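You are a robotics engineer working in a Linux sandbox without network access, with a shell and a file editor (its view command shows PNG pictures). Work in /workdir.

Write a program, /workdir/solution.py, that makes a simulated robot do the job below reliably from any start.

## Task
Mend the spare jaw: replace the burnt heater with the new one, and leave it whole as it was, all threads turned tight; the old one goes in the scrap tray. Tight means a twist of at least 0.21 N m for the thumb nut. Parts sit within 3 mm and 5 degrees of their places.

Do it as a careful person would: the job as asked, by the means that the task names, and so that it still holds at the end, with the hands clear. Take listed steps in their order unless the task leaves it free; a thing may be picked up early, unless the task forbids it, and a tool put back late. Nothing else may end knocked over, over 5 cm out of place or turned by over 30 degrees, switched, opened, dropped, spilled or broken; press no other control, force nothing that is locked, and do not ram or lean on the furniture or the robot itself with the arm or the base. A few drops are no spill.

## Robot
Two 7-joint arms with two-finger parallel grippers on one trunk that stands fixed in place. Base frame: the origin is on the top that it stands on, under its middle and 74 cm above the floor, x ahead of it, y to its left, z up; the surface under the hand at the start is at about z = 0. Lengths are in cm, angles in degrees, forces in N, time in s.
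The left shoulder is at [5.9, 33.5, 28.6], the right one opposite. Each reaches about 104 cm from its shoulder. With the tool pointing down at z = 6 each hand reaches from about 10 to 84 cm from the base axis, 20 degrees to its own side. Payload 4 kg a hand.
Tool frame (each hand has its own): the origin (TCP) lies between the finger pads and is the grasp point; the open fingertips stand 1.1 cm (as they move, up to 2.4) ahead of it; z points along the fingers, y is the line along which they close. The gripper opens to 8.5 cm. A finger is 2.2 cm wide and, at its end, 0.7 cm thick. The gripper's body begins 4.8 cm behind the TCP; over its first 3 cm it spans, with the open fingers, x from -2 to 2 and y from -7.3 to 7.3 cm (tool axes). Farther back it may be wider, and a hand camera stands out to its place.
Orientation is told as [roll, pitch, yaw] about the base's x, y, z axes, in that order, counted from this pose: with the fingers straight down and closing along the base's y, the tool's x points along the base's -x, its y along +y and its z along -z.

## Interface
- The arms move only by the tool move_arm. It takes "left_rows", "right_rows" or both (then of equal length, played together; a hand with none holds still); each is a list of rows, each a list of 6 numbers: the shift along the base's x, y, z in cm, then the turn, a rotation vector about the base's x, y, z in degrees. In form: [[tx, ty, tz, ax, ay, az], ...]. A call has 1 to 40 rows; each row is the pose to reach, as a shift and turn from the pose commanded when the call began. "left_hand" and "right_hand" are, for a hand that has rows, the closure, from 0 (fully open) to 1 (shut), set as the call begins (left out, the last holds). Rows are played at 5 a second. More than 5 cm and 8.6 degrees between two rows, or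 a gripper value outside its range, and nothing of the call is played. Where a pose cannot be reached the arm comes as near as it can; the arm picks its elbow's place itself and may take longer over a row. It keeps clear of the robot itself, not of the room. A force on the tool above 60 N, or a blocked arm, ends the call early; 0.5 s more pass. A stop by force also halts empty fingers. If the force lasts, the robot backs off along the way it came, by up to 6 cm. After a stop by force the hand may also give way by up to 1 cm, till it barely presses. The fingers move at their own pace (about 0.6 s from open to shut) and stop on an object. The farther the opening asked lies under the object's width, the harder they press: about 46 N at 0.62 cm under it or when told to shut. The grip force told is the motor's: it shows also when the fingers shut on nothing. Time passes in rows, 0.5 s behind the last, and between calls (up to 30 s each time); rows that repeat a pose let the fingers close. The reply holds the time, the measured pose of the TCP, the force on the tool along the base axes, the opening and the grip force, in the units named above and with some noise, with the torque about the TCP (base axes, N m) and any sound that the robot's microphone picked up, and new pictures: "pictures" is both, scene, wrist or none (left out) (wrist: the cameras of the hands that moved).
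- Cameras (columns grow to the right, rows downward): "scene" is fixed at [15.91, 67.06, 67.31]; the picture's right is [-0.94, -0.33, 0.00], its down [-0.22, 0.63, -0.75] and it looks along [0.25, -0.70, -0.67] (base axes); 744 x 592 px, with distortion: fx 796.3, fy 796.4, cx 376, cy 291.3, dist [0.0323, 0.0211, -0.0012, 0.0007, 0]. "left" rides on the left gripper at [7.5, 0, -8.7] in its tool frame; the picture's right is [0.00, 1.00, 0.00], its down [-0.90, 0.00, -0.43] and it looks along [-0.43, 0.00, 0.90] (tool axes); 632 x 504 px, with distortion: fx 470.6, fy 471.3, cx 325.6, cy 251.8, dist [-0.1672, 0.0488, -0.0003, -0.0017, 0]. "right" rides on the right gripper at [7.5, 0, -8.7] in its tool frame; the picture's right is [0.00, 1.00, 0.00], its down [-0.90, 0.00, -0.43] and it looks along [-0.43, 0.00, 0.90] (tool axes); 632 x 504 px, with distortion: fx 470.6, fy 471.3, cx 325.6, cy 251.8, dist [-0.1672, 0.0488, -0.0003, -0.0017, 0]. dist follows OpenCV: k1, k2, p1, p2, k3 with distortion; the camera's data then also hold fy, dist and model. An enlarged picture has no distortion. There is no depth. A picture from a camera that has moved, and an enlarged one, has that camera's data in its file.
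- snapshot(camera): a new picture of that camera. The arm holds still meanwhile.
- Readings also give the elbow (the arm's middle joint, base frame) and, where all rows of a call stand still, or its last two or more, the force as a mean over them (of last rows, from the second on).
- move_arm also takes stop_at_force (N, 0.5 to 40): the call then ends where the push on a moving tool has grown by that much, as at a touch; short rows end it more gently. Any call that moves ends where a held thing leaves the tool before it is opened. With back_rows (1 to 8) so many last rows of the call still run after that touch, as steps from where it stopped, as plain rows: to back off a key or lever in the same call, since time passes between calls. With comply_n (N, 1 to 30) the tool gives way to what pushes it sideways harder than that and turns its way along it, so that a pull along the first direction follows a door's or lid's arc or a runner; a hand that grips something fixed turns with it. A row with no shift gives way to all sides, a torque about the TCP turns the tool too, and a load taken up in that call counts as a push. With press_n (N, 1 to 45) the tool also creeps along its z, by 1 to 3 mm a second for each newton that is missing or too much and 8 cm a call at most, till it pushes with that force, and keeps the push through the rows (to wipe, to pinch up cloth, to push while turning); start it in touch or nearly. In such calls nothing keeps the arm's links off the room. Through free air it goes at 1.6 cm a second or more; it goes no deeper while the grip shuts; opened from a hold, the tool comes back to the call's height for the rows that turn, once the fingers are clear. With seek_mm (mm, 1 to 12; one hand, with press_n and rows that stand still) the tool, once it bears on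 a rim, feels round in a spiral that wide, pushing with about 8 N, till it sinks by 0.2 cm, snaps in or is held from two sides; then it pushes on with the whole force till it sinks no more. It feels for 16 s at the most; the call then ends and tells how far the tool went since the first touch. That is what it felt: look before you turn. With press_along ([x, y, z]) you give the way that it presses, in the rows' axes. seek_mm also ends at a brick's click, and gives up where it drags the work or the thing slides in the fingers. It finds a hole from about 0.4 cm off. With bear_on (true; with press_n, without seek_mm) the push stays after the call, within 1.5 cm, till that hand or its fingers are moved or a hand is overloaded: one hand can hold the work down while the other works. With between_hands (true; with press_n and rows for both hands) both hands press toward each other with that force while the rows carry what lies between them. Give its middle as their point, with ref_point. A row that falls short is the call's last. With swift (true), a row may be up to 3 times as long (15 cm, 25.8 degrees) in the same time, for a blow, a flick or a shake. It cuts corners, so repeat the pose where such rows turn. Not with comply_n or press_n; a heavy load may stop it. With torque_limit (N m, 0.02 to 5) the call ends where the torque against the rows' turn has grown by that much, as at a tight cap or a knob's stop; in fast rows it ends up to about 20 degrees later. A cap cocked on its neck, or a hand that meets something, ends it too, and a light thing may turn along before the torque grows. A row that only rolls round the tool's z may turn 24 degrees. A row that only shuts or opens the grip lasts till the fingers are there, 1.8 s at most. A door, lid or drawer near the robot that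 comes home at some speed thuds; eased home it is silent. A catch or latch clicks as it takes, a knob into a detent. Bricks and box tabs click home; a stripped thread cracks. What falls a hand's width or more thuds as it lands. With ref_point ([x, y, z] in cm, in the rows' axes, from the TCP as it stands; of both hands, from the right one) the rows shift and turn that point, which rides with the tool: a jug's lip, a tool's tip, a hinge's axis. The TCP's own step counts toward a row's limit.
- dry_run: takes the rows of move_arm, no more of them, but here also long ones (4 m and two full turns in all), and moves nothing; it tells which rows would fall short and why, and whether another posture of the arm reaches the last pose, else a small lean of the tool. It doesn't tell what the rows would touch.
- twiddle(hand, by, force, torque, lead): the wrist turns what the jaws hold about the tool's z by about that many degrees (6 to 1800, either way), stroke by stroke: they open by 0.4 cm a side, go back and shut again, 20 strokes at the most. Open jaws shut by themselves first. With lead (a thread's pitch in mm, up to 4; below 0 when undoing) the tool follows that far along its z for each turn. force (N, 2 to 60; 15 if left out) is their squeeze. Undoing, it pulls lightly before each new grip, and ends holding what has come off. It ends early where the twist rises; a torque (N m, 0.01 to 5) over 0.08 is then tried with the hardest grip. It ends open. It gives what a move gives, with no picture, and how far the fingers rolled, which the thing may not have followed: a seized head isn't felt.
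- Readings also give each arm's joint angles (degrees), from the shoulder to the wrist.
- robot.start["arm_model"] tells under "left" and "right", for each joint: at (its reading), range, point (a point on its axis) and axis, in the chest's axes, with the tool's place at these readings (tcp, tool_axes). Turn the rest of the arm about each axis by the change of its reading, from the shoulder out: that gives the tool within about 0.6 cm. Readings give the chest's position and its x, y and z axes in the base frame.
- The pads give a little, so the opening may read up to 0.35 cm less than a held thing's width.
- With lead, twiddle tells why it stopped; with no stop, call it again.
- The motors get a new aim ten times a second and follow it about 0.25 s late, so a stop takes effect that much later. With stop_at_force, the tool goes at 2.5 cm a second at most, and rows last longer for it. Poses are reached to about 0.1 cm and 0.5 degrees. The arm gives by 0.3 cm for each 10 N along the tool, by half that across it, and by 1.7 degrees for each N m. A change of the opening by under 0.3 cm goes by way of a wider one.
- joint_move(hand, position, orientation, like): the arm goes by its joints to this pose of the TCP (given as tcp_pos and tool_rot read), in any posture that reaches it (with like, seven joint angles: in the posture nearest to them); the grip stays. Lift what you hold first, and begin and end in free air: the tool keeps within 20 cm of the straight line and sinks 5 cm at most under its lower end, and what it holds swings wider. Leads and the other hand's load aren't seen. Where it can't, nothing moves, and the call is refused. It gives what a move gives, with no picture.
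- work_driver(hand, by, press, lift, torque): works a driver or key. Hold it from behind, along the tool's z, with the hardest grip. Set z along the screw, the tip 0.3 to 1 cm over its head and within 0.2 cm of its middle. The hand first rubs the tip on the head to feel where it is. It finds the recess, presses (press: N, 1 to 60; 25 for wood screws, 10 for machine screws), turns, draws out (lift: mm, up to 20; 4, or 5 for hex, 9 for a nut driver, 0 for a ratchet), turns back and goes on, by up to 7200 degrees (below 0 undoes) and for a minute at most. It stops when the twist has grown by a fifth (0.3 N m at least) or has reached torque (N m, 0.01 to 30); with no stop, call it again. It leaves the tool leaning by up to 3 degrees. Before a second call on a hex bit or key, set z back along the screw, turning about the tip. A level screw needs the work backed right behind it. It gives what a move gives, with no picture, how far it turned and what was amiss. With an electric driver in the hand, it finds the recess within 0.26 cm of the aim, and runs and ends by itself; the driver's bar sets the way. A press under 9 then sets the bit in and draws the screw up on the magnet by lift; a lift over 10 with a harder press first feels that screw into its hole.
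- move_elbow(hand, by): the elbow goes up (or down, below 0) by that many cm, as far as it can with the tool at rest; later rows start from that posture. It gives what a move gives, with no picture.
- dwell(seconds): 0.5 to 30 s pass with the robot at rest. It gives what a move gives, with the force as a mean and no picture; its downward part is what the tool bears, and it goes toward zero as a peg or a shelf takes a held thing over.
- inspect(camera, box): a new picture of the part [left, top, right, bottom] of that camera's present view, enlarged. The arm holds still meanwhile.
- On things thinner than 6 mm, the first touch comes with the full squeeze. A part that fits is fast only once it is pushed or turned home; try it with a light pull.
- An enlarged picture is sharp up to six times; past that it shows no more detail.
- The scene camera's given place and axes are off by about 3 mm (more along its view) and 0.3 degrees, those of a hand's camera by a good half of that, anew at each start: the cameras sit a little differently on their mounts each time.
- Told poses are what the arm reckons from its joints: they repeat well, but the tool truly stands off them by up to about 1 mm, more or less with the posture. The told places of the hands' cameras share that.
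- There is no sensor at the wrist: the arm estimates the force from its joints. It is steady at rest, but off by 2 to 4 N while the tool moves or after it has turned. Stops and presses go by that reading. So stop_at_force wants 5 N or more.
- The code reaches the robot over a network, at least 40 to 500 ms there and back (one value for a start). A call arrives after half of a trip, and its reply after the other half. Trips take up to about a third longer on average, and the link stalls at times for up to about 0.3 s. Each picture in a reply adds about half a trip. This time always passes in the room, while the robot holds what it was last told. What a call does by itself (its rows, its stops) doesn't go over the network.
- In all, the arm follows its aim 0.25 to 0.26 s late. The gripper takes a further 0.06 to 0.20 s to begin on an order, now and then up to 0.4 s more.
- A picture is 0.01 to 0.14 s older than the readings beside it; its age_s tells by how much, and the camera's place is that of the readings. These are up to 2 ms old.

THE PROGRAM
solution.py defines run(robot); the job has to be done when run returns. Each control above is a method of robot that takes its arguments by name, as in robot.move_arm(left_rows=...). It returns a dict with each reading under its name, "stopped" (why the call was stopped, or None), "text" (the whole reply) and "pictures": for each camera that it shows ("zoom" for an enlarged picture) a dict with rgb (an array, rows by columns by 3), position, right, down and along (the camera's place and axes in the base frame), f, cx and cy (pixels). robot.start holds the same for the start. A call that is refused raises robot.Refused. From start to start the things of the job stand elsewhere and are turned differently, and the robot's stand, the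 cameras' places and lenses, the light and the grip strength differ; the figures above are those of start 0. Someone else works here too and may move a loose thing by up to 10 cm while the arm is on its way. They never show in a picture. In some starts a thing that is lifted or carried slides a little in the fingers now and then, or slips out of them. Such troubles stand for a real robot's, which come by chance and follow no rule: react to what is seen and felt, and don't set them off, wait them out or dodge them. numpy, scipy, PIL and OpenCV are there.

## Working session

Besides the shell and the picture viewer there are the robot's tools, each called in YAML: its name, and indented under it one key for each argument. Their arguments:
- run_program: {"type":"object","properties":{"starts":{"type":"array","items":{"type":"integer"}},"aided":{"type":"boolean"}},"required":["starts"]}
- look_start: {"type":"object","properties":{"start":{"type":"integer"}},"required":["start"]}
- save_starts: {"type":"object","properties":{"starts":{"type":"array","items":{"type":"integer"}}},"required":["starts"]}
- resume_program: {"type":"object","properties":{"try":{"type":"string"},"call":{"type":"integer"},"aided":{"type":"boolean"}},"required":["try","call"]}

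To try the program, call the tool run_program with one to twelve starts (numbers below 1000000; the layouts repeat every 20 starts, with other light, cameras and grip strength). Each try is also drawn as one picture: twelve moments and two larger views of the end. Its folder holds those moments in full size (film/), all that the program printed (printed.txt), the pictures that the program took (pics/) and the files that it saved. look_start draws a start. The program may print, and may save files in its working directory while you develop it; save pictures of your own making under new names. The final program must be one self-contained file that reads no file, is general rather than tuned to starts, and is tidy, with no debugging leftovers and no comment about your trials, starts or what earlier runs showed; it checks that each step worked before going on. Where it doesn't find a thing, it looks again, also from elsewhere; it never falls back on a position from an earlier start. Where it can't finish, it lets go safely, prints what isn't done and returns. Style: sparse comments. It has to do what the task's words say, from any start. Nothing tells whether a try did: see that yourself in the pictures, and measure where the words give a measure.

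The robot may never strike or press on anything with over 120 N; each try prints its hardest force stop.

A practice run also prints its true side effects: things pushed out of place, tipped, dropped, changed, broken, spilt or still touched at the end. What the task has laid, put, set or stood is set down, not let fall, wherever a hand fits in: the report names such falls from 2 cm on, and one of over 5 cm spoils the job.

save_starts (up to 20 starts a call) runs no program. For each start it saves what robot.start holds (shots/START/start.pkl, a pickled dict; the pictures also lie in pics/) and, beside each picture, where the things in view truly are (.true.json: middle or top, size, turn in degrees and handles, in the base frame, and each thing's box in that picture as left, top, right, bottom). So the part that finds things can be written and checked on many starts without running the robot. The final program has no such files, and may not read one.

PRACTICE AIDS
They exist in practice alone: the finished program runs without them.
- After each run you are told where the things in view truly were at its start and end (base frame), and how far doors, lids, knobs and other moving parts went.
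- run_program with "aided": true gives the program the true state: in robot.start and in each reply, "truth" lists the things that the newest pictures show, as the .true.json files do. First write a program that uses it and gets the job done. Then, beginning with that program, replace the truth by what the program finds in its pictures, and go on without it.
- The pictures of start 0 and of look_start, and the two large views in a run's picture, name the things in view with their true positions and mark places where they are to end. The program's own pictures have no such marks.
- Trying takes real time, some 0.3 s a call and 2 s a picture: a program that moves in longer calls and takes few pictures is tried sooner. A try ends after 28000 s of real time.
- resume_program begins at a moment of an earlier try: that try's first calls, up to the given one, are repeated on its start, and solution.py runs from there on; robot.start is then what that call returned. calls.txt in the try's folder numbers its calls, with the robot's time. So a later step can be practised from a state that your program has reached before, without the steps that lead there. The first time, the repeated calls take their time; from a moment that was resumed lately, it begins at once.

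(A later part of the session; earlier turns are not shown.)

```bash
cd /workdir && cat src/find.py src/room.py
```

```text
def search(view, evidence, z, half, centre, radius, cell, band, is_round=False):
    """Where a level rectangle or disc of high evidence, with low evidence round it, best fits.

    Gives up to four (score, x, y, yaw), the best first; a perfect fit scores 1.
    """
    span = np.arange(-radius - half[0] - band[1], radius + half[0] + band[1], cell)
    x, y = np.meshgrid(span + centre[0], span + centre[1])
    points = np.stack([x, y, np.full_like(x, z)], -1)
    plan = view.sample(evidence, view.project(points)) * view.sees(points)
    count = int((np.hypot(*half) + band[1]) / cell) + 1
    u, v = np.meshgrid(*[np.arange(-count, count + 1) * cell] * 2)
    best, best_yaw = np.full(x.shape, -1.0), np.zeros(x.shape)
    for yaw in [0] if is_round else range(0, 180, 5):
        local = np.stack([u, v], -1) @ turn_z(yaw)[:2, :2]
        depth = np.hypot(u, v) - half[0] if is_round else (np.abs(local) - half).max(-1)
        inside, outside = depth < 0, (depth > band[0]) & (depth < band[1])
        kernel = (inside / inside.sum() - outside / outside.sum()) / 2
        score = cv2.filter2D(plan.astype(np.float32), -1, kernel, borderType=cv2.BORDER_CONSTANT)
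        best_yaw[score > best] = yaw
        best = np.maximum(best, score)
    best[np.hypot(x - centre[0], y - centre[1]) > radius] = -1
    peaks = np.argwhere((best == ndimage.maximum_filter(best, int(3 / cell))) & (best > 0.3))
    return sorted(((best[i, j], x[i, j], y[i, j], best_yaw[i, j]) for i, j in peaks), reverse=True)[:4]


def flat(values, z=0.0):
    return turn_z(values[2]), np.array([values[0], values[1], z])


def find_jaw(views):
    fits = [(None, 0.6)]
    for view in views:
        for score, *guess in search(view, view.red - view.table, 0.8, PLATE_HALF, (40, 0), 55, 0.4, (0.4, 2.0))[:1]:
            for flip in (0, 180) if score > 0.45 else ():
                start = snap(view, jaw_edges, np.add(guess, [0, 0, flip]), 0.0, 1.0, 4)
                target = (view, jaw_edges, lambda values, _: flat(values))
                fits.append(fit_edges([target], start, np.array([1, 1, 3]), (8, 4, 2)))
    return max(fits, key=lambda fit: fit[1])[0]


def find_tray(views, centre=(40, 0), radius=55):
    found = [(0.6,)]
    for view in views:
        found += search(view, view.yellow - view.table, 2.0, TRAY_HALF, centre, radius, 0.4, (1.0, 2.5))
    return np.array(max(found)[1:]) if len(max(found)) > 1 else None


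def snap(view, shape, guess, z, span, swing):
    """The (x, y, yaw) near a guess at which the shape lies on the most edges."""
    shifts = np.stack(np.meshgrid(*[np.linspace(-span, span, 21)] * 2, [0]), -1).reshape(-1, 1, 3)
    best = (-1.0, guess)
    for yaw in guess[2] + np.arange(-swing, swing + 0.1):
        rot, origin = flat([*guess[:2], yaw], z)
        edges = shape((view.position - origin) @ rot)
        points = edges.points @ rot.T + origin
        across = view.project(points + 0.01 * edges.normals @ rot.T) - view.project(points)
        across /= np.linalg.norm(across, axis=1, keepdims=True)
        pixels = view.project(points + shifts)
        slope = view.sample(view.smooth, pixels + across) - view.sample(view.smooth, pixels - across)
        strength = np.linalg.norm(slope, axis=2)
        score = (strength / (strength + 20) * view.sees(points + shifts)).mean(1)
        best = max(best, (score.max(), np.r_[guess[:2] + shifts[score.argmax(), 0, :2], yaw]), key=lambda b: b[0])
    return best[1]


def part_candidates(view, kind, centre, radius, z=0.0):
    evidence = (1 - 2 * view.table) * (1 if kind.dark else view.lit)
    cell = 0.1 if kind.round and radius < 20 else 0.2
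    return search(view, evidence, z + kind.height, kind.half, centre, radius, cell, (0.3, 1.1), kind.round)


def fit_part(view, kind, guess, z=0.0, span=0.6):
    """A standing part's (x, y, yaw) near a guess, and how well it fits."""
    start = snap(view, kind.edges, np.array(guess, float), z, span, 0 if kind.round else 4)
    spread = np.array([0.3, 0.3, 0.01 if kind.round else 3])
    values, quality = fit_edges([(view, kind.edges, lambda values, _: flat(values, z))], start, spread, (3, 2, 2), 1.5)
    rot, origin = flat(values, z)
    in_sight = view.sees(kind.edges(UP * 100).points @ rot.T + origin).mean()
    return values, quality * min(1.0, in_sight / 0.9)


def fit_held(view, kind, rot, origin):
    """How a held part lies off its expected pose: (along, across, up, pitch) in its frame, and the fit."""
    start = snap(view, kind.edges, np.array([*origin[:2], np.degrees(np.arctan2(rot[1, 0], rot[0, 0]))]),
                 origin[2], 0.5, 0)

    def place(values, _):
        return rot @ turn([0, values[3], values[4]]), origin + rot @ values[:3]

    guess = np.r_[(np.r_[start[:2], origin[2]] - origin) @ rot, 0, 0]
    spread = np.array([0.3, 0.1, 0.1, 1.0, 0.01 if kind.round else 0.5])
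    return fit_edges([(view, kind.edges, place)], guess, spread, (6, 3, 2), 1.5)


def calibrate(views, tools, jaw):
    """Fit the jaw's (x, y, yaw) and the camera's mount to views of the jaw taken with open fingers."""

    def placed(pose):
        def place(values, view):
            view.set_mount(values[3:])
            return pose or flat(values)
        return place

    targets = [(view, jaw_edges, placed(None)) for view in views]
    spread = np.array([1, 1, 3] + [0.2] * 6)
    values, _ = fit_edges(targets, np.r_[jaw, np.zeros(6)], spread, (8, 4, 2))
    for view, tool in zip(views, tools):
        unmasked = copy(view)
        unmasked.opening = None
        targets.append((unmasked, fingertip_edges, placed(tool)))
    values, quality = fit_edges(targets, values, spread, (8, 4, 2, 2))
    return values[:3], values[3:], quality


@dataclass
class Box:
    """An upright box that stands on the bench."""
    pose: np.ndarray
    half: tuple
    top: float

    def distance(self, points):
        rot, origin = flat(self.pose)
        return np.linalg.norm(np.maximum(np.abs((points - origin) @ rot) - [*self.half, self.top], 0), axis=-1)


class Room:
    """What stands round the arms: boxes for known things, and a height map for the rest.

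    The map starts high and is carved down wherever a picture shows bare bench.
    """
    CORNER = np.array([-25.0, -70.0, 0.0])
    UNSEEN = 30

    def __init__(self):
        self.cells = np.moveaxis(np.mgrid[:130, :141, :1], 0, -1)[:, :, 0] + self.CORNER
        self.height = np.full(self.cells.shape[:2], self.UNSEEN)
        self.things = {"mast": [Box(np.array([-1.8, 0, 0]), (9.5, 2.9), 11.5), Box(np.zeros(3), (4.6, 4.6), 7.0)]}
        self.back, self.wall = np.zeros(3), np.inf
        self.field = None

    def boxes(self, without=None):
        return [box for owner, boxes in self.things.items() if owner is not without for box in boxes]

    def note(self, owner, boxes):
        self.things[owner] = boxes
        self.field = None

    def carve(self, view):
        bare = cv2.erode(view.table, np.ones((3, 3), np.uint8))
        for level in range(0, self.UNSEEN, 2):
            points = self.cells + UP * level
            free = (view.sample(bare, view.project(points)) > 0.8) & view.sees(points)
            self.height[free] = np.minimum(self.height[free], level)
        self.field = None

    def put_wall(self, back):
        """Take a wall to stand where the bench ends in this direction."""
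        self.back, self.wall = back, np.percentile(self.cells[self.height == 0] @ back, 99.5) - 3

    def gap_to_things(self, points, without=None):
        return np.min([box.distance(points) for box in self.boxes(without)], 0)

    def gaps(self, points, fingers, tcp):
        """How far each point is from everything. Fingers may go into what the TCP is right above."""
        if self.field is None:
            height = ndimage.grey_opening(np.where(self.gap_to_things(self.cells) < 2.0, 0, self.height), 3)
            height[height <= 2] = -1
            self.field = ndimage.distance_transform_edt(np.arange(self.UNSEEN + 15) > height[..., None])
        gaps = ndimage.map_coordinates(self.field, np.moveaxis(points - self.CORNER, -1, 0), order=1, mode="nearest")
        gaps = np.minimum(gaps, self.wall - points @ self.back)
        for box in self.boxes():
            inside = box.distance(at_height(tcp, 0))[:, None] < 1.0
            gaps = np.where(fingers & inside, gaps, np.minimum(gaps, box.distance(points)))
        return np.where(fingers, gaps, np.minimum(gaps, points[..., 2]))

    def spots(self, part, near, yaws):
        """Poses on bare bench for a part, with the free width round each."""
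        length, breadth = part.kind.half
        bare = ndimage.grey_opening(self.height, 2) == 0
        free = np.minimum(ndimage.distance_transform_edt(bare), self.gap_to_things(self.cells, without=part))
        cells = self.cells[::2, ::2].reshape(-1, 3)
        cells = cells[np.linalg.norm(cells[:, :2] - near, axis=1) < 32]
        poses = np.vstack([at_height(cells, yaw) for yaw in yaws])
        along = np.stack([np.cos(np.radians(poses[:, 2])), np.sin(np.radians(poses[:, 2]))])
        spine = poses[:, :2].T[..., None] + along[..., None] * np.linspace(-1, 1, 7) * (length - breadth)
        width = ndimage.map_coordinates(free, spine - self.CORNER[:2, None, None], order=1).min(1) - breadth
        return poses[width > 2.5], width[width > 2.5]
```

```bash
cd /workdir && cat src/plan.py src/arm.py
```

```text
TIP = 2.35
CARRY = 12.6
HIGH = 38.0
WIDE = 8.5
CAMERA = np.array([7.5, 0.0, -8.8])
PARKED = np.array([0.0, -20.0, 0.0, 75.0, 0.0, 60.0, 90.0])
POLE = np.c_[np.linspace([-0.5, 0, 13], [-22, 0, 92], 20), np.full(20, 3.0)]


def hand_spheres(opening):
    """The hand as spheres (x, y, z, radius) in the tool's frame; the first six are the fingers."""
    half = opening / 2
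    fingers = [(x, side * (half + 0.2), 1.6, 0.7) for x in (-0.5, 0.5) for side in (-1, 1)]
    fingers += [(0, side * (half + 1.2), -1.5, 1.5) for side in (-1, 1)]
    return np.array(fingers + [(0, y, -6.8, 2.4) for y in (-5, 0, 5)] + [(0, 0, -11.5, 4.5), (7.5, 0, -10.8, 3.0)])


def link_centres(points):
    return np.concatenate([points[:, 2:7], (points[:, [2, 3, 5]] + points[:, [3, 4, 6]]) / 2], 1)


@dataclass
class Plan:
    """A route of hand poses. With a posture, the arm swings into it first."""
    cost: float
    arm: "Arm"
    posture: np.ndarray
    lead: np.ndarray
    route: np.ndarray
    index: int


class Planner:
    """Picks, out of many routes, those that one arm can follow with room to spare."""

    def __init__(self, chain, other, sign, room):
        self.chain, self.sign, self.room = chain, sign, room
        self.shoulder = chain.points[0, :2]
        parked = other.frames(PARKED[None])[0]
        bases = [(*arm.points[0, :2], z, 6.0) for arm in (chain, other) for z in (4, 12, 20, 28)]
        self.body = np.vstack([POLE, bases, np.c_[link_centres(parked)[0], np.full(8, 6.0)], [*parked[0, 7], 10.0]])

    def azimuth(self, poses):
        away = poses[..., :2] - self.shoulder
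        return np.degrees(np.arctan2(away[..., 1], away[..., 0]))

    def off_middle(self, poses):
        """How far the hand is turned from the middle of its wrist's range."""
        return poses[..., 3] - self.azimuth(poses) - 180

    def unwind(self, routes):
        """Shift the yaws by full turns into the wrist's range; a turn on the spot keeps its size and sense."""
        routes = np.array(routes, float)
        shifts = wrap(self.off_middle(routes)) - self.off_middle(routes)
        for i in range(1, routes.shape[1]):
            on_the_spot = (routes[:, i, :2] == routes[:, i - 1, :2]).all(1)
            shifts[on_the_spot, i] = shifts[on_the_spot, i - 1]
        routes[..., 3] += shifts
        return routes

    def ready(self, poses):
        """High poses in front of the robot, from which these poses can be approached."""
        reach = np.clip(np.linalg.norm(poses[:, :2] - self.shoulder, axis=1), 32, 46)
        azimuth = np.radians(np.clip(self.azimuth(poses), -55, 55))
        place = self.shoulder + reach[:, None] * np.c_[np.cos(azimuth), np.sin(azimuth)]
        return np.c_[place, np.full(len(poses), HIGH), poses[:, 3], np.zeros(len(poses))]

    def postures(self, poses, swivel):
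        q = np.tile([0.0, 30, 0, 90, 0, 60, 0], (len(poses), 1))
        q[:, 0], q[:, 6] = -self.sign * self.azimuth(poses), -self.sign * self.off_middle(poses)
        rot = tool_axes(poses[:, 3], poses[:, 4])
        for share in np.minimum(np.arange(12) / 6, 1):
            q[:, 2] = swivel * share
            q, _ = self.chain.step(q, poses[:, :3], rot, np.array([1.0, 1, 0, 1, 1, 1, 1]))
        return q

    def clearance(self, q, poses, hand, load):
        points, _, rot = self.chain.frames(q)
        heading = np.c_[np.cos(np.radians(poses[:, 3])), np.sin(np.radians(poses[:, 3])), np.zeros(len(q))]
        tips = points[:, 7] + TIP * rot[:, :, 2]
        ends = at_height(tips, np.maximum(tips[:, 2] + 0.8, 11.5))[:, None] + heading[:, None] * [[load], [-load]]
        centres = np.concatenate([points[:, 7:] + hand[:, :3] @ np.swapaxes(rot, 1, 2), link_centres(points), ends], 1)
        radii = np.r_[hand[:, 3], np.full(8, 5.0), 1.2, 1.2]
        fingers = np.arange(len(radii)) < 6
        to_body = cdist(centres.reshape(-1, 3), self.body[:, :3]) - self.body[:, 3]
        return np.minimum(self.room.gaps(centres, fingers, points[:, 7]), to_body.min(1).reshape(len(q), -1)) - radii

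    def risks(self, q, routes, hand, load):
        """Follow each route from its posture; rate how near it comes to things and to the joints' ends."""
        low, high = self.chain.limits.T
        least, wanted = np.repeat([[-0.4, 0.5, 0.3], [1.2, 3.5, 1.2]], [6, len(hand) + 2, 2], 1)
        gaps, margin = np.full((len(q), len(least)), np.inf), np.full(len(q), np.inf)
        alive, q = np.arange(len(q)), q.copy()
        for leg in range(routes.shape[1] - 1):
            change = routes[:, leg + 1] - routes[:, leg]
            count = int(np.ceil((np.abs(change[alive]) / [5, 5, 6, 20, 10]).max(initial=0)))
            for share in np.linspace(0, 1, count + 1)[1:]:
                if not len(alive):
                    break
                poses = routes[alive, leg] + change[alive] * share
                rot, now = tool_axes(poses[:, 3], poses[:, 4]), q[alive]
                for _ in range(3):
                    now, error = self.chain.step(now, poses[:, :3], rot)
                q[alive] = now
                slack = np.minimum(now - low, high - now) - [0, 0, 0, 0, 0, 0, 8]
                margin[alive] = np.minimum(margin[alive], np.where(error < 0.3, slack.min(1), -1))
                gaps[alive] = np.minimum(gaps[alive], self.clearance(now, poses, hand, load))
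                alive = alive[(margin[alive] > 3) & (gaps[alive] > least).all(1)]
        risk = 2.5 * np.maximum(wanted - gaps, 0).sum(1) + 0.5 * np.maximum(20 - margin, 0) + np.abs(q[:, 2]) / 15
        return np.where(np.isin(np.arange(len(q)), alive), risk, np.inf)

    def choose(self, arm, routes, costs, opening, load, swing):
        """The best plans for these routes, from where the arm is or, with `swing`, from a fresh posture."""
        routes = self.unwind(routes)
        ready, now = self.ready(routes[:, 0]), np.tile(arm.pose, (len(routes), 1))
        entries = [(swivel, ready, ready, 6 + abs(swivel) / 10) for swivel in (0, -40, 40) if swing]
        if not arm.parked:
            entries.append((np.nan, now, at_height(now, max(arm.pose[2], CARRY)), 0))
        swivels = np.repeat([entry[0] for entry in entries], len(routes))
        paths = np.vstack([np.concatenate([np.stack(entry[1:3], 1), routes], 1) for entry in entries])
        effort = np.abs(np.diff(paths, axis=1)) @ [0.03, 0.03, 0.03, 0.012, 0]
        effort = effort.sum(1) + (np.abs(self.off_middle(paths[:, 2:])).max(1) / 105) ** 4
        effort += np.concatenate([costs + entry[3] for entry in entries])

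        order, plans, size = np.argsort(effort), [], 32
        while len(order) and not (plans and plans[0].cost < effort[order[0]] + 3 + size / 32):
            batch, order, size = order[:size], order[size:], 2 * size
            fresh = ~np.isnan(swivels[batch])
            q = np.tile(arm.joints, (len(batch), 1))
            if fresh.any():
                q[fresh] = self.postures(paths[batch[fresh], 0], swivels[batch[fresh]])
            risks = self.risks(q, paths[batch], hand_spheres(opening), load)
            plans += [Plan(effort[i] + risk, arm, posture if anew else None, paths[i, 1], paths[i, 2:], i % len(routes))
                      for i, risk, posture, anew in zip(batch, risks, q, fresh) if np.isfinite(risk)]
            plans.sort(key=lambda plan: plan.cost)
        return plans


class Arm:
    """One arm, with its camera and the pose that it was last told to take."""

    def __init__(self, robot, side, room):
        self.robot, self.side, self.reply = robot, side, robot.start
        self.sign = 1 if side == "left" else -1
        chains = [Chain(robot.start["arm_model"][name], robot.start) for name in ("left", "right")[::self.sign]]
        self.planner = Planner(*chains, self.sign, room)
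        self.mount = np.zeros(6)
        self.parked = False
        self.sync()

    def reading(self, name):
        return np.array(self.reply[f"{self.side}_{name}"], float)

    @property
    def tcp(self):
        return self.reading("tcp_pos")

    @property
    def rot(self):
        return Rotation.from_euler("xyz", self.reading("tool_rot"), degrees=True).as_matrix() @ DOWN

    @property
    def joints(self):
        return self.reading("joint angles")

    @property
    def width(self):
        return float(self.reading("grip_width"))

    @property
    def lag(self):
        """How far the hand is held below the height that it was told."""
        return self.aim[2] - self.tcp[2]

    @property
    def pose(self):
        _, pitch, yaw = Rotation.from_matrix(self.aim_rot @ DOWN).as_euler("xyz", degrees=True)
        rough = self.planner.azimuth(self.aim) + 180 - self.sign * self.joints[6]
        return np.r_[self.aim, rough + wrap(yaw - rough), pitch]

    def sync(self):
        self.aim, self.aim_rot = self.tcp, self.rot

    def call(self, control, **arguments):
        try:
            self.reply = getattr(self.robot, control)(**arguments)
        except self.robot.Refused as refusal:
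            raise Mishap(f"{control} was refused: {refusal}") from refusal

    def rows(self, poses):
        return np.c_[poses[:, :3] - self.aim, turn_between(self.aim_rot, tool_axes(poses[:, 3], poses[:, 4]))]

    def play(self, poses, opening=None, **options):
        """Run through the poses, one to a row. Tells whether the last one was reached without a stop."""
        if opening is not None:
            options[f"{self.side}_hand"] = float(np.clip(1 - opening / 8.6, 0, 1))
        self.call("move_arm", **{f"{self.side}_rows": self.rows(poses).tolist()}, **options)
        if "left the tool" in self.reply["text"]:
            self.sync()
            raise Mishap("it left the fingers")
        if not self.reply["stopped"]:
            self.aim, self.aim_rot = poses[-1, :3].copy(), tool_axes(*poses[-1, 3:])
        elif "on the row's line" in self.reply["text"]:
            self.aim = at_height(self.aim, self.tcp[2])
        else:
            self.sync()
        return not self.reply["stopped"]

    def move(self, goal, step=4.0, **options):
        start = self.pose
        count = int(np.ceil(max(np.linalg.norm((goal - start)[:3]) / step, np.hypot(*(goal - start)[3:]) / 8, 1)))
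        poses = np.linspace(start, goal, count + 1)[1:]
        calls = int(np.ceil(max(count / 40, np.hypot(*(goal - start)[3:]) / 175)))
        return all(self.play(part, **options) for part in np.array_split(poses, calls))

    def go(self, goal, step=4.0, opening=None):
        """Move through free air, and make sure that the hand arrives."""
        if opening is None and np.abs(goal - self.pose).max() < 0.03:
            return
        for _ in range(3):
            if not self.move(goal, step, opening=opening):
                raise Mishap(f"the {self.side} arm was stopped on its way")
            miss, skew = self.tcp - self.aim, turn_between(self.aim_rot, self.rot)
            if np.linalg.norm(miss) < 0.2 and np.linalg.norm(skew) < 1.0:
                self.aim, self.aim_rot = self.aim + 0.3 * miss, turn(0.3 * skew) @ self.aim_rot
                return
            self.sync()
            if "out of reach" in self.reply["text"]:
                break
        raise Mishap(f"the {self.side} arm fell short of its goal")

    def grip(self, opening):
        self.play(self.pose[None], opening)

    def lower(self, z, step=0.14, force=7):
        """Go straight down by feel. Gives the height reached."""
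        for _ in range(3):
            before = self.tcp[2]
            if self.move(at_height(self.pose, z), step, stop_at_force=force):
                break
            if self.tcp[2] < z + 0.35 or self.tcp[2] > before - 0.1:
                break
        return self.tcp[2]

    def twist(self, goal, pull=0.0, wait=3, **options):
        """Roll the hand to a pose, after some still rows for the fingers. `pull` lifts it early on."""
        start = self.pose
        poses = np.linspace(start, goal, int(np.ceil(abs(goal[3] - start[3]) / 11.9)) + 2)[1:]
        poses[:, 2] += pull * np.minimum(np.arange(1, len(poses) + 1) / 3, 1)
        return self.play(np.vstack([np.tile(start, (wait, 1)), poses]), **options)

    def can_follow(self, route):
        legs = zip(np.vstack([self.pose, route]), route)
        poses = np.vstack([np.linspace(a, b, int(abs(b[3] - a[3]) / 60) + 2)[1:] for a, b in legs])
        reply = self.robot.dry_run(**{f"{self.side}_rows": self.rows(poses).tolist()})
        return "every row is in reach" in reply["text"]

    def swing(self, posture):
        """Draw the hand up and back, then go by the joints into another posture."""
        if self.tcp[2] < HIGH - 1:
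            self.move(at_height(self.pose, max(self.pose[2], CARRY)))
            self.move(self.planner.ready(self.pose[None])[0])
            if self.tcp[2] < HIGH - 8:
                self.sync()
                raise Mishap(f"the {self.side} hand cannot be drawn up")
        points, _, rot = self.planner.chain.frames(posture[None])
        orientation = Rotation.from_matrix(rot[0] @ DOWN).as_euler("xyz", degrees=True)
        self.call("joint_move", hand=self.side, position=points[0, 7].tolist(), orientation=orientation.tolist(),
                  like=posture.tolist())
        self.sync()
        self.parked = posture is PARKED

    def park(self):
        if not self.parked:
            self.swing(PARKED)

    def look(self):
        picture = self.robot.snapshot(camera=self.side)["pictures"][self.side]
        return View(picture, self.mount, self.width)
```

```bash
cd /workdir && cat src/job.py
```

```text
SEAT, BENCH, TRAY, HAND, LOST = "on the jaw", "on the bench", "in the scrap tray", "in the hand", "lost"
STROKE = 176.0
LEAD = 0.125 * STROKE / 360
STUD_TOP = 8.3
NUDGES = [(0, 0), (0.12, 0), (-0.12, 0), (0, 0.12), (0, -0.12), (0.24, 0), (-0.24, 0), (0, 0.22), (0, -0.22)]


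@dataclass(eq=False)
class Part:
    kind: Kind
    home: np.ndarray
    pose: np.ndarray
    place: str
    z: float


def holds_for(kind, pitches):
    """How a part sits in a hand that took it at each pitch: its origin in the tool's frame, and that pitch."""
    pitches = np.asarray(pitches, float)
    depth = kind.bite + 1.1 * np.abs(np.sin(np.radians(pitches)))
    return np.c_[UP * TIP - depth[:, None] * tool_axes(0, pitches)[:, 2], pitches]


def hand_poses(poses, z, holds):
    """Where the hand must be for a held part to stand level in these poses."""
    offset = (tool_axes(poses[..., 2], holds[..., 3]) @ holds[..., :3, None])[..., 0]
    pitch = np.broadcast_to(holds[..., 3], poses.shape[:-1])
    return np.concatenate([at_height(poses, z) - offset, np.stack([poses[..., 2], pitch], -1)], -1)


def turned(poses, angle):
    return poses + [0, 0, 0, angle, 0]


class Job:
    def __init__(self, robot):
        self.robot = robot
        self.room = Room()
        self.arms = [Arm(robot, side, self.room) for side in ("right", "left")]
        self.arm = self.main = self.arms[0]
        self.jaw = self.tray = self.held = self.hold = None

    # Getting about

    def plan(self, routes, costs, arms, opening=WIDE, load=0.0):
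        plans = []
        for arm in arms:
            extra = 0 if arm is self.arm or self.arm.parked else 6
            plans += arm.planner.choose(arm, routes, costs + extra, opening, load, swing=self.held is None)
        return sorted(plans, key=lambda plan: plan.cost)

    def approach(self, plans, opening=None):
        """Bring a hand to the start of the best route that the arm confirms it can follow."""
        tried = []
        for plan in plans:
            if len(tried) == 5:
                break
            if any(plan.arm is arm and np.abs(plan.route - route).max() < 8 for arm, route in tried):
                continue
            if plan.posture is None and (plan.arm.parked or tried and self.held is None):
                continue
            tried.append((plan.arm, plan.route))
            if plan.arm is not self.arm:
                self.arm.park()
                self.arm = plan.arm
            if plan.posture is not None:
                self.arm.swing(plan.posture)
            lead = at_height(self.arm.pose, max(self.arm.pose[2], CARRY))
            if self.arm.can_follow(np.vstack([lead, plan.route])):
                self.arm.go(lead)
                self.arm.go(plan.route[0], opening=opening)
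                return plan
        return None

    def look_from(self, poses, costs, arms):
        if not self.approach(self.plan(poses[:, None], costs, arms), WIDE):
            return None
        view = self.arm.look()
        self.room.carve(view)
        return view

    def look_at(self, point, distance, yaws, arms):
        yaws, pitches = np.array(list(product(yaws, (0, -15, 15, -30, 30))), float).T
        eye = CAMERA + distance * np.array([-0.36, 0, 0.93])
        poses = np.c_[[*point[:2], 0] - tool_axes(yaws, pitches) @ eye, yaws, pitches]
        return self.look_from(poses, np.abs(pitches) / 5, arms)

    def look_round(self, arm):
        """Pictures of the whole bench from high up."""
        for yaw in (0, 90, 180, 270)[::arm.sign]:
            poses = np.array([[x, -5 * arm.sign, HIGH, yaw, 0] for x in (33, 38)], float)
            view = self.look_from(poses, np.array([0.0, 3.0]), [arm])
            if view:
                yield view

    # Finding things

    def put(self, part, place, pose=None, z=0.0):
        part.place, part.z = place, z
        part.pose = part.pose if pose is None else np.array(pose, float)
        self.room.note(part, [Box(part.pose, part.kind.half, part.kind.height)] if place == BENCH else [])

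    def set_jaw(self, pose):
        self.jaw = pose
        terminal = pose + turn_z(pose[2]) @ [0, 3.6, 0]
        self.room.note("jaw", [Box(pose, (11.5, 5.5), 0.8), Box(pose, (8.3, 2.5), 9.0), Box(terminal, (2.7, 1.1), 3.0)])

    def set_tray(self, pose):
        self.tray = pose
        self.room.note("tray", [Box(pose, TRAY_HALF, 3.0)])

    def sight(self, part, view, centre, radius):
        """Look for a part on the bench in one picture, and note where it is."""
        kind, found = part.kind, []
        for score, *guess in part_candidates(view, kind, centre, radius):
            if score < 0.6 or self.room.gap_to_things(at_height(guess, 0), without=part) < 0.3:
                continue
            pose, quality = fit_part(view, kind, guess)
            if quality > 0.55 and score + quality > 1.45:
                found.append((score + quality - 0.01 * np.linalg.norm(pose[:2] - centre), pose))
        if not found:
            return False
        pose = max(found, key=lambda entry: entry[0])[1]
        pose[2] = part.pose[2] + (0 if kind.round else wrap(pose[2] - part.pose[2], 180))
        self.put(part, BENCH, pose)
        return True

    def find(self, part):
        """Search for a part: first round where it last was, from several sides, then all over the bench."""
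        self.put(part, LOST)
        centre = part.pose[:2]
        for distance, turn_by in ((34, 0), (34, 180), (42, 90), (42, 270)):
            yaws = self.arm.pose[3] + turn_by + np.array([-40, 0, 40])
            view = self.look_at(centre, distance, yaws, self.arms)
            if view and self.sight(part, view, centre, 19):
                return
        for arm in self.arms:
            for view in self.look_round(arm):
                if self.sight(part, view, (35, 0), 50):
                    return
        raise Mishap("it is nowhere to be seen")

    def survey(self):
        for arm in self.arms:
            arm.move(at_height(arm.pose, 42))
        for arm in self.arms:
            arm.park()
        views = [View(self.robot.snapshot(camera="scene")["pictures"]["scene"])]
        self.room.carve(views[0])
        for arm in self.arms:
            views += self.look_round(arm)
            jaw, tray = find_jaw(views), find_tray(views)
            if jaw is not None and tray is not None:
                break
        else:
            raise Mishap("the jaw or the scrap tray cannot be found")
        self.set_jaw(jaw)
        self.set_tray(tray)
        self.room.put_wall(turn_z(jaw[2])[:, 1])
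        return views

    def choose_main(self, heater):
        """Pick the arm that will work on the jaw. It must reach both nuts; the rest can be handed over."""
        moves = [(self.seated_part(NUT, along), BENCH, 200) for along in (-STUD, STUD)]
        moves += [(self.seated_part(BURNT), TRAY, 40), (heater, SEAT, 40)]

        def effort(arm):
            self.main = arm
            cramped = max(0, 36 - np.linalg.norm(arm.planner.shoulder - self.jaw[:2]))
            costs = [min([plan.cost for plan in self.pick_plans(part, goal)] + [most]) for part, goal, most in moves]
            return sum(costs) + 5 * cramped

        self.arm.park()
        self.main = min(self.arms, key=effort)

    def measure_jaw(self):
        """Look at the jaw from four sides, to learn its pose and how the working hand's camera sits."""
        arm = self.main
        for shift in (0, 45):
            views, tools = [], []
            for side, distance in ((-130, 35), (-45, 41), (45, 31), (130, 41)):
                yaws = arm.planner.azimuth(self.jaw) + 180 + side + shift + np.array([-15, 0, 15])
                view = self.look_at(self.jaw, distance, yaws, [arm])
                if view:
                    views.append(view)
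                    tools.append((arm.rot, arm.tcp))
            if len(views) > 2:
                jaw, mount, quality = calibrate(views, tools, self.jaw)
                if quality > 0.7:
                    arm.mount = mount
                    return self.set_jaw(jaw)
        raise Mishap("the jaw cannot be measured")

    def seated_part(self, kind, along=0.0):
        home = self.jaw + turn_z(self.jaw[2]) @ [along, 0, 0]
        return Part(kind, home, home.copy(), SEAT, kind.seat)

    # Choosing where and how

    def targets(self, part, goal):
        """Poses in which a part may be set down, with their height and costs."""
        kind = part.kind
        turns = range(0, 360, 30) if kind.round else (0,) if kind is BAR else (0, 180)
        if goal == SEAT:
            return part.home + np.outer(turns, UP), kind.seat, np.zeros(len(turns))
        if goal == TRAY:
            local = np.array(list(product((0, -2.2, 2.2), (0, -1.2, 1.2), (0, -20, 20, 180, 160, 200))))
            costs = np.abs(np.c_[local[:, :2], wrap(local[:, 2], 180)]) @ [0.7, 1.5, 0.1]
            return self.tray + local @ turn_z(self.tray[2]).T, TRAY_FLOOR, costs
        yaws = self.jaw[2] + np.array((0,) if kind.round else (0, 45, 90, 135))
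        poses, width = self.room.spots(part, self.jaw[:2], yaws)
        reach = np.array([np.linalg.norm(poses[:, :2] - arm.planner.shoulder, axis=1) for arm in self.arms])
        awkward = np.maximum(np.abs(reach - 46) - 14, 0)
        costs = 0.25 * np.linalg.norm(poses[:, :2] - self.jaw[:2], axis=1) + 1.5 * np.maximum(5 - width, 0)
        costs += awkward[self.arms.index(self.main)] + 0.1 * awkward.sum(0) + 0.4 * np.maximum(14 - poses[:, 0], 0)
        best = np.argsort(costs)[:60:2]
        turns = range(0, 360, 60) if kind.round else (0, 180)
        return np.vstack([poses[best] + UP * angle for angle in turns]), 0.0, np.tile(costs[best], len(turns))

    @staticmethod
    def delivery(part, goal, poses, z, holds):
        down = hand_poses(poses, z, holds)
        stroke = STROKE if part.kind is NUT and goal == SEAT else 0
        return np.stack([at_height(down, CARRY), down, turned(down, -stroke)], 1)

    def pick_plans(self, part, goal):
        """Plans to take a part in such a way that it can then be brought to the goal."""
        kind = part.kind
        upright = goal == SEAT or part.place == SEAT and kind is not BURNT
        pitches = (0,) if upright else (0, 12, -12, 24, -24, 36)
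        turns = range(0, 360, 30) if kind.round else (0, 180)
        poses, z, costs = self.targets(part, goal)
        angle, pitch, target = np.array(list(product(turns, pitches, range(len(poses))))).T
        holds = holds_for(kind, pitch)
        down = hand_poses(part.pose + np.outer(angle, UP), part.z, holds)
        freed = turned(down, STROKE if kind is NUT and part.place == SEAT else 0)
        taking = np.stack([at_height(down, CARRY), down, freed, at_height(freed, CARRY)], 1)
        ends = poses[target] + np.outer(angle, UP) * (kind is BAR)
        routes = np.concatenate([taking, self.delivery(part, goal, ends, z, holds)], 1)
        arms = [self.main] if SEAT in (goal, part.place) else self.arms
        return self.plan(routes, costs[target] + np.abs(pitch) / 5, arms, kind.opening, kind.half[0] - kind.half[1])

    def delivery_plans(self, part, goal):
        if goal == SEAT and (self.arm is not self.main or abs(self.hold[3]) > 10):
            return []
        kind = part.kind
        poses, z, costs = self.targets(part, goal)
        routes = self.delivery(part, goal, poses, z, self.hold)
        return self.plan(routes, costs, [self.arm], kind.opening, kind.half[0] - kind.half[1])

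    # Handling parts

    def bring(self, part, goal):
        """Take a part to the goal from wherever it is, by way of the bench if need be."""
        for _ in range(10):
            try:
                if self.held is None:
                    self.pick(part, goal)
                if self.held and self.deliver(part, goal):
                    return
            except Mishap as mishap:
                print(f"{part.kind.name}: {mishap}")
                self.back_off()
        raise Mishap(f"the {part.kind.name} could not be put {goal}")

    def back_off(self):
        arm, part = self.arm, self.held
        if part and not self.holding(part):
            self.put(part, LOST)
            self.held = None
        elif not part and arm.width < WIDE - 3:
            arm.grip(arm.width + 1.2)
        arm.move(at_height(arm.pose, max(arm.pose[2], CARRY)), 1.0)

    def holding(self, part):
        return abs(self.arm.width - 2 * part.kind.half[1]) < 0.35

    def pick(self, part, goal):
        kind = part.kind
        if part.place == LOST:
            self.find(part)
        plan = self.approach(self.pick_plans(part, goal), kind.opening)
        if not plan and goal != BENCH:
            plan = self.approach(self.pick_plans(part, BENCH), kind.opening)
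        if not plan:
            if part.place == BENCH:
                self.find(part)
            raise Mishap("no way to take it was found")
        arm, down = self.arm, plan.route[1]
        hold = holds_for(kind, down[4:])[0]
        if not kind.round and abs(wrap(down[3] - part.pose[2])) > 90:
            part.home = part.home + 180 * UP
        self.put(part, part.place, [*part.pose[:2], down[3]], part.z)
        if part.place == BENCH:
            if not self.line_up(part, hold):
                return
            down = hand_poses(part.pose, 0.0, hold)
        if arm.lower(down[2], 0.4, 9) > down[2] + 0.3:
            raise Mishap("the fingers met something on the way down")
        arm.go(down)
        arm.grip(0)
        if not self.holding(part):
            raise Mishap("the fingers did not close on it")
        if kind is NUT and part.place == SEAT:
            self.unscrew(part)
        step = 0.5 if part.place == SEAT else 2.0
        self.held, self.hold = part, hold
        self.put(part, HAND)
        arm.go(at_height(arm.pose, CARRY), step)

    def line_up(self, part, hold):
        """Watch a part from ever closer till it lies still under the hand. False if it has moved far."""
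        arm, planned = self.arm, part.pose
        for attempt in range(6):
            before = part.pose
            view = arm.look()
            if not self.sight(part, view, before[:2], 12):
                self.put(part, LOST)
                return False
            if np.abs((part.pose - planned) / [1.5, 1.5, 10]).max() > 1:
                self.room.carve(view)
                return False
            down = hand_poses(part.pose, 0.0, hold)
            arm.go(at_height(down, down[2] + 4.2))
            if attempt and np.abs((part.pose - before) / [0.2, 0.2, 2]).max() < 1:
                return True
        return False

    def check_hold(self, part):
        """See how the part sits in the fingers. False if it cannot be made out there."""
        arm = self.arm
        if not self.holding(part):
            raise Mishap("it is no longer in the fingers")
        view = arm.look()
        rot, origin = arm.rot @ tool_axes(0, self.hold[3]).T, arm.tcp + arm.rot @ self.hold[:3]
        (along, _, up, pitch, _), quality = fit_held(view, part.kind, rot, origin)
        if quality < 0.45:
            return False
        if abs(up) < 0.15 and abs(pitch) < 2.5:
            ray = (view.position - origin) @ rot - UP * part.kind.height
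            along, up, pitch = along - up * ray[0] / ray[2], 0.0, 0.0
        self.hold = self.hold + [*(rot @ [along, 0, up] @ arm.rot), -pitch]
        return True

    def deliver(self, part, goal):
        """Carry the held part to the goal, or else to the bench. Tells whether it is at the goal."""
        plan = self.approach(self.delivery_plans(part, goal))
        if plan and goal == SEAT:
            if self.fit(part, np.r_[part.home[:2], plan.route[1, 3]]):
                return self.verify_seat(part)
            plan = None
        place = goal if plan else BENCH
        plan = plan or self.approach(self.delivery_plans(part, BENCH))
        if not plan:
            raise Mishap("no place to set it down was found")
        self.set_down(part, place, plan.route[1])
        return part.place == goal

    def let_go(self, part, place, pose, z):
        self.arm.grip(part.kind.opening)
        self.held = None
        self.put(part, place, pose, z)

    def set_down(self, part, place, down):
        arm, kind = self.arm, part.kind
        floor = TRAY_FLOOR if place == TRAY else 0.0
        pose = at_height(down[:3] + tool_axes(*down[3:]) @ self.hold[:3], down[3])
        seen = self.check_hold(part)
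        down = hand_poses(pose, floor, self.hold)
        arm.go(at_height(down, down[2] + (1.2 if seen else 3.0) + 2.5 * (place == TRAY)))
        if arm.lower(down[2] - 0.35, 0.18) > down[2] + (0.8 if seen else 2.0):
            self.room.note(object(), [Box(pose, (1.0, 1.0), 2.0)])
            raise Mishap("something is in the way where it was to be set down")
        self.let_go(part, place, pose, floor)
        arm.go(at_height(arm.pose, CARRY))
        if place == BENCH and not self.sight(part, arm.look(), pose[:2], 12):
            self.find(part)
        if place == TRAY:
            self.verify_tray(part)

    def verify_tray(self, part):
        view = self.look_at(part.pose, 33, range(0, 360, 45), [self.arm]) or self.arm.look()
        tray = find_tray([view], part.pose[:2], 15)
        if tray is not None:
            self.set_tray(tray)
        pose, quality = fit_part(view, part.kind, part.pose, TRAY_FLOOR, 1.0)
        inside = np.abs(at_height(pose - self.tray, 0) @ turn_z(self.tray[2]))[:2] < [3.8, 4.0]
        if quality < 0.4 or not inside.all():
            self.put(part, LOST)

    # Work on the jaw

    def fit(self, part, pose):
        """Lower the held part into its seat, feeling about a little if it does not go in."""
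        arm, kind = self.arm, part.kind
        entry = kind.seat + 1.0 if kind is HEATER else STUD_TOP + 0.5
        for nudge in [(0, 0)] * (kind is NUT) + NUDGES:
            if not self.check_hold(part):
                return False
            aim = pose + turn_z(pose[2]) @ [*nudge, 0]
            above = hand_poses(aim, entry, self.hold)
            arm.go(at_height(above, arm.pose[2]))
            arm.go(above)
            if kind is NUT:
                if self.start_thread(part, above):
                    return self.tighten(part, pose)
            else:
                seated = hand_poses(aim, kind.seat, self.hold)[2]
                if arm.lower(seated - 0.25) < seated + 0.2:
                    self.let_go(part, SEAT, pose, kind.seat)
                    return True
            arm.go(at_height(arm.pose, above[2]), 0.5)
        return False

    def verify_seat(self, part):
        arm = self.arm
        arm.go(at_height(arm.pose, arm.pose[2] + 1.5))
        (along, across, up, pitch, _), quality = fit_held(arm.look(), part.kind, *flat(part.pose, part.z))
        arm.go(at_height(arm.pose, CARRY))
        return quality > 0.3 and np.hypot(along, across) < 0.4 and up < 0.3 and abs(pitch) < 5

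    def is_caught(self, lift):
        """Pull at the nut in the fingers; tells whether a thread holds it."""
        arm = self.arm
        start = arm.pose
        arm.move(at_height(start, start[2] + lift), 0.2)
        if arm.lag < 0.22:
            return False
        arm.move(start, 0.2)
        return True

    def unscrew(self, part):
        arm = self.arm
        start = arm.pose
        for stroke in range(1, 21):
            risen = at_height(start, start[2] + LEAD * min(stroke, 13))
            arm.twist(turned(risen, STROKE), 0.4, opening=0)
            if not self.holding(part):
                raise Mishap("it is no longer in the fingers")
            if arm.lag < 0.25 and not self.is_caught(0.4):
                return
            arm.twist(risen, opening=3.8)
        raise Mishap("it does not come off its stud")

    def start_thread(self, part, above):
        arm = self.arm
        arm.lower(above[2] - 1.2, 0.1, 6)
        arm.twist(turned(arm.pose, -STROKE), -0.25, wait=0)
        return self.is_caught(0.6)

    def tighten(self, part, pose):
        """Run a started nut down its stud, stroke by stroke, and turn it tight."""
        arm = self.arm
        self.let_go(part, SEAT, pose, NUT.seat)
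        start = hand_poses(pose, NUT.seat, holds_for(NUT, [0])[0])
        for stroke in range(20):
            level = at_height(start, start[2] + LEAD * max(11 - stroke, 0))
            arm.twist(level, opening=3.8)
            arm.grip(0)
            if not self.holding(part):
                raise Mishap("the fingers did not close on it")
            if not arm.twist(turned(level, -STROKE), -LEAD, wait=0, torque_limit=0.25):
                arm.call("twiddle", hand=arm.side, by=90, force=30, lead=1.25, torque=0.35)
                arm.sync()
                if "torque asked" in arm.reply["text"]:
                    return True
        raise Mishap("it does not get tight")

    # The job

    def work(self, steps):
        """Do the job; each step is struck off the list once it is done."""
        views = self.survey()
        heater = Part(HEATER, self.jaw, self.jaw.copy(), LOST, 0.0)
        if not any(self.sight(heater, view, (35, 0), 50) for view in views[::-1]):
            self.find(heater)
        self.choose_main(heater)
        self.measure_jaw()
        heater.home = self.jaw
        if not self.pick_plans(heater, SEAT):
            self.bring(heater, BENCH)
        nuts, sleeves = ([self.seated_part(kind, along) for along in (-STUD, STUD)] for kind in (NUT, SLEEVE))
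        bar, burnt = self.seated_part(BAR), self.seated_part(BURNT)
        for spot in self.targets(bar, BENCH)[0][:1]:
            self.room.note(bar, [Box(spot, BAR.half, 0.0)])
        moves = [([*nuts, *sleeves, bar], BENCH), ([burnt], TRAY), ([heater], SEAT), ([bar, *sleeves], SEAT), (nuts, SEAT)]
        for parts, goal in moves:
            for part in parts:
                self.bring(part, goal)
            steps.pop(0)

    def finish(self):
        """Set down whatever is still in the hand, and take the hands away."""
        self.back_off()
        if self.held:
            self.bring(self.held, BENCH)
        self.arm.park()


def run(robot):
    steps = ["take the jaw apart", "put the burnt heater in the scrap tray", "fit the new heater",
             "put the bar and the sleeves back", "tighten both thumb nuts"]
    job = Job(robot)
    for stage in (lambda: job.work(steps), job.finish):
        try:
            stage()
        except Mishap as mishap:
            print(f"Stopped: {mishap}.")
    print(f"Not done: {'; '.join(steps)}." if steps else "The jaw is mended.")
```

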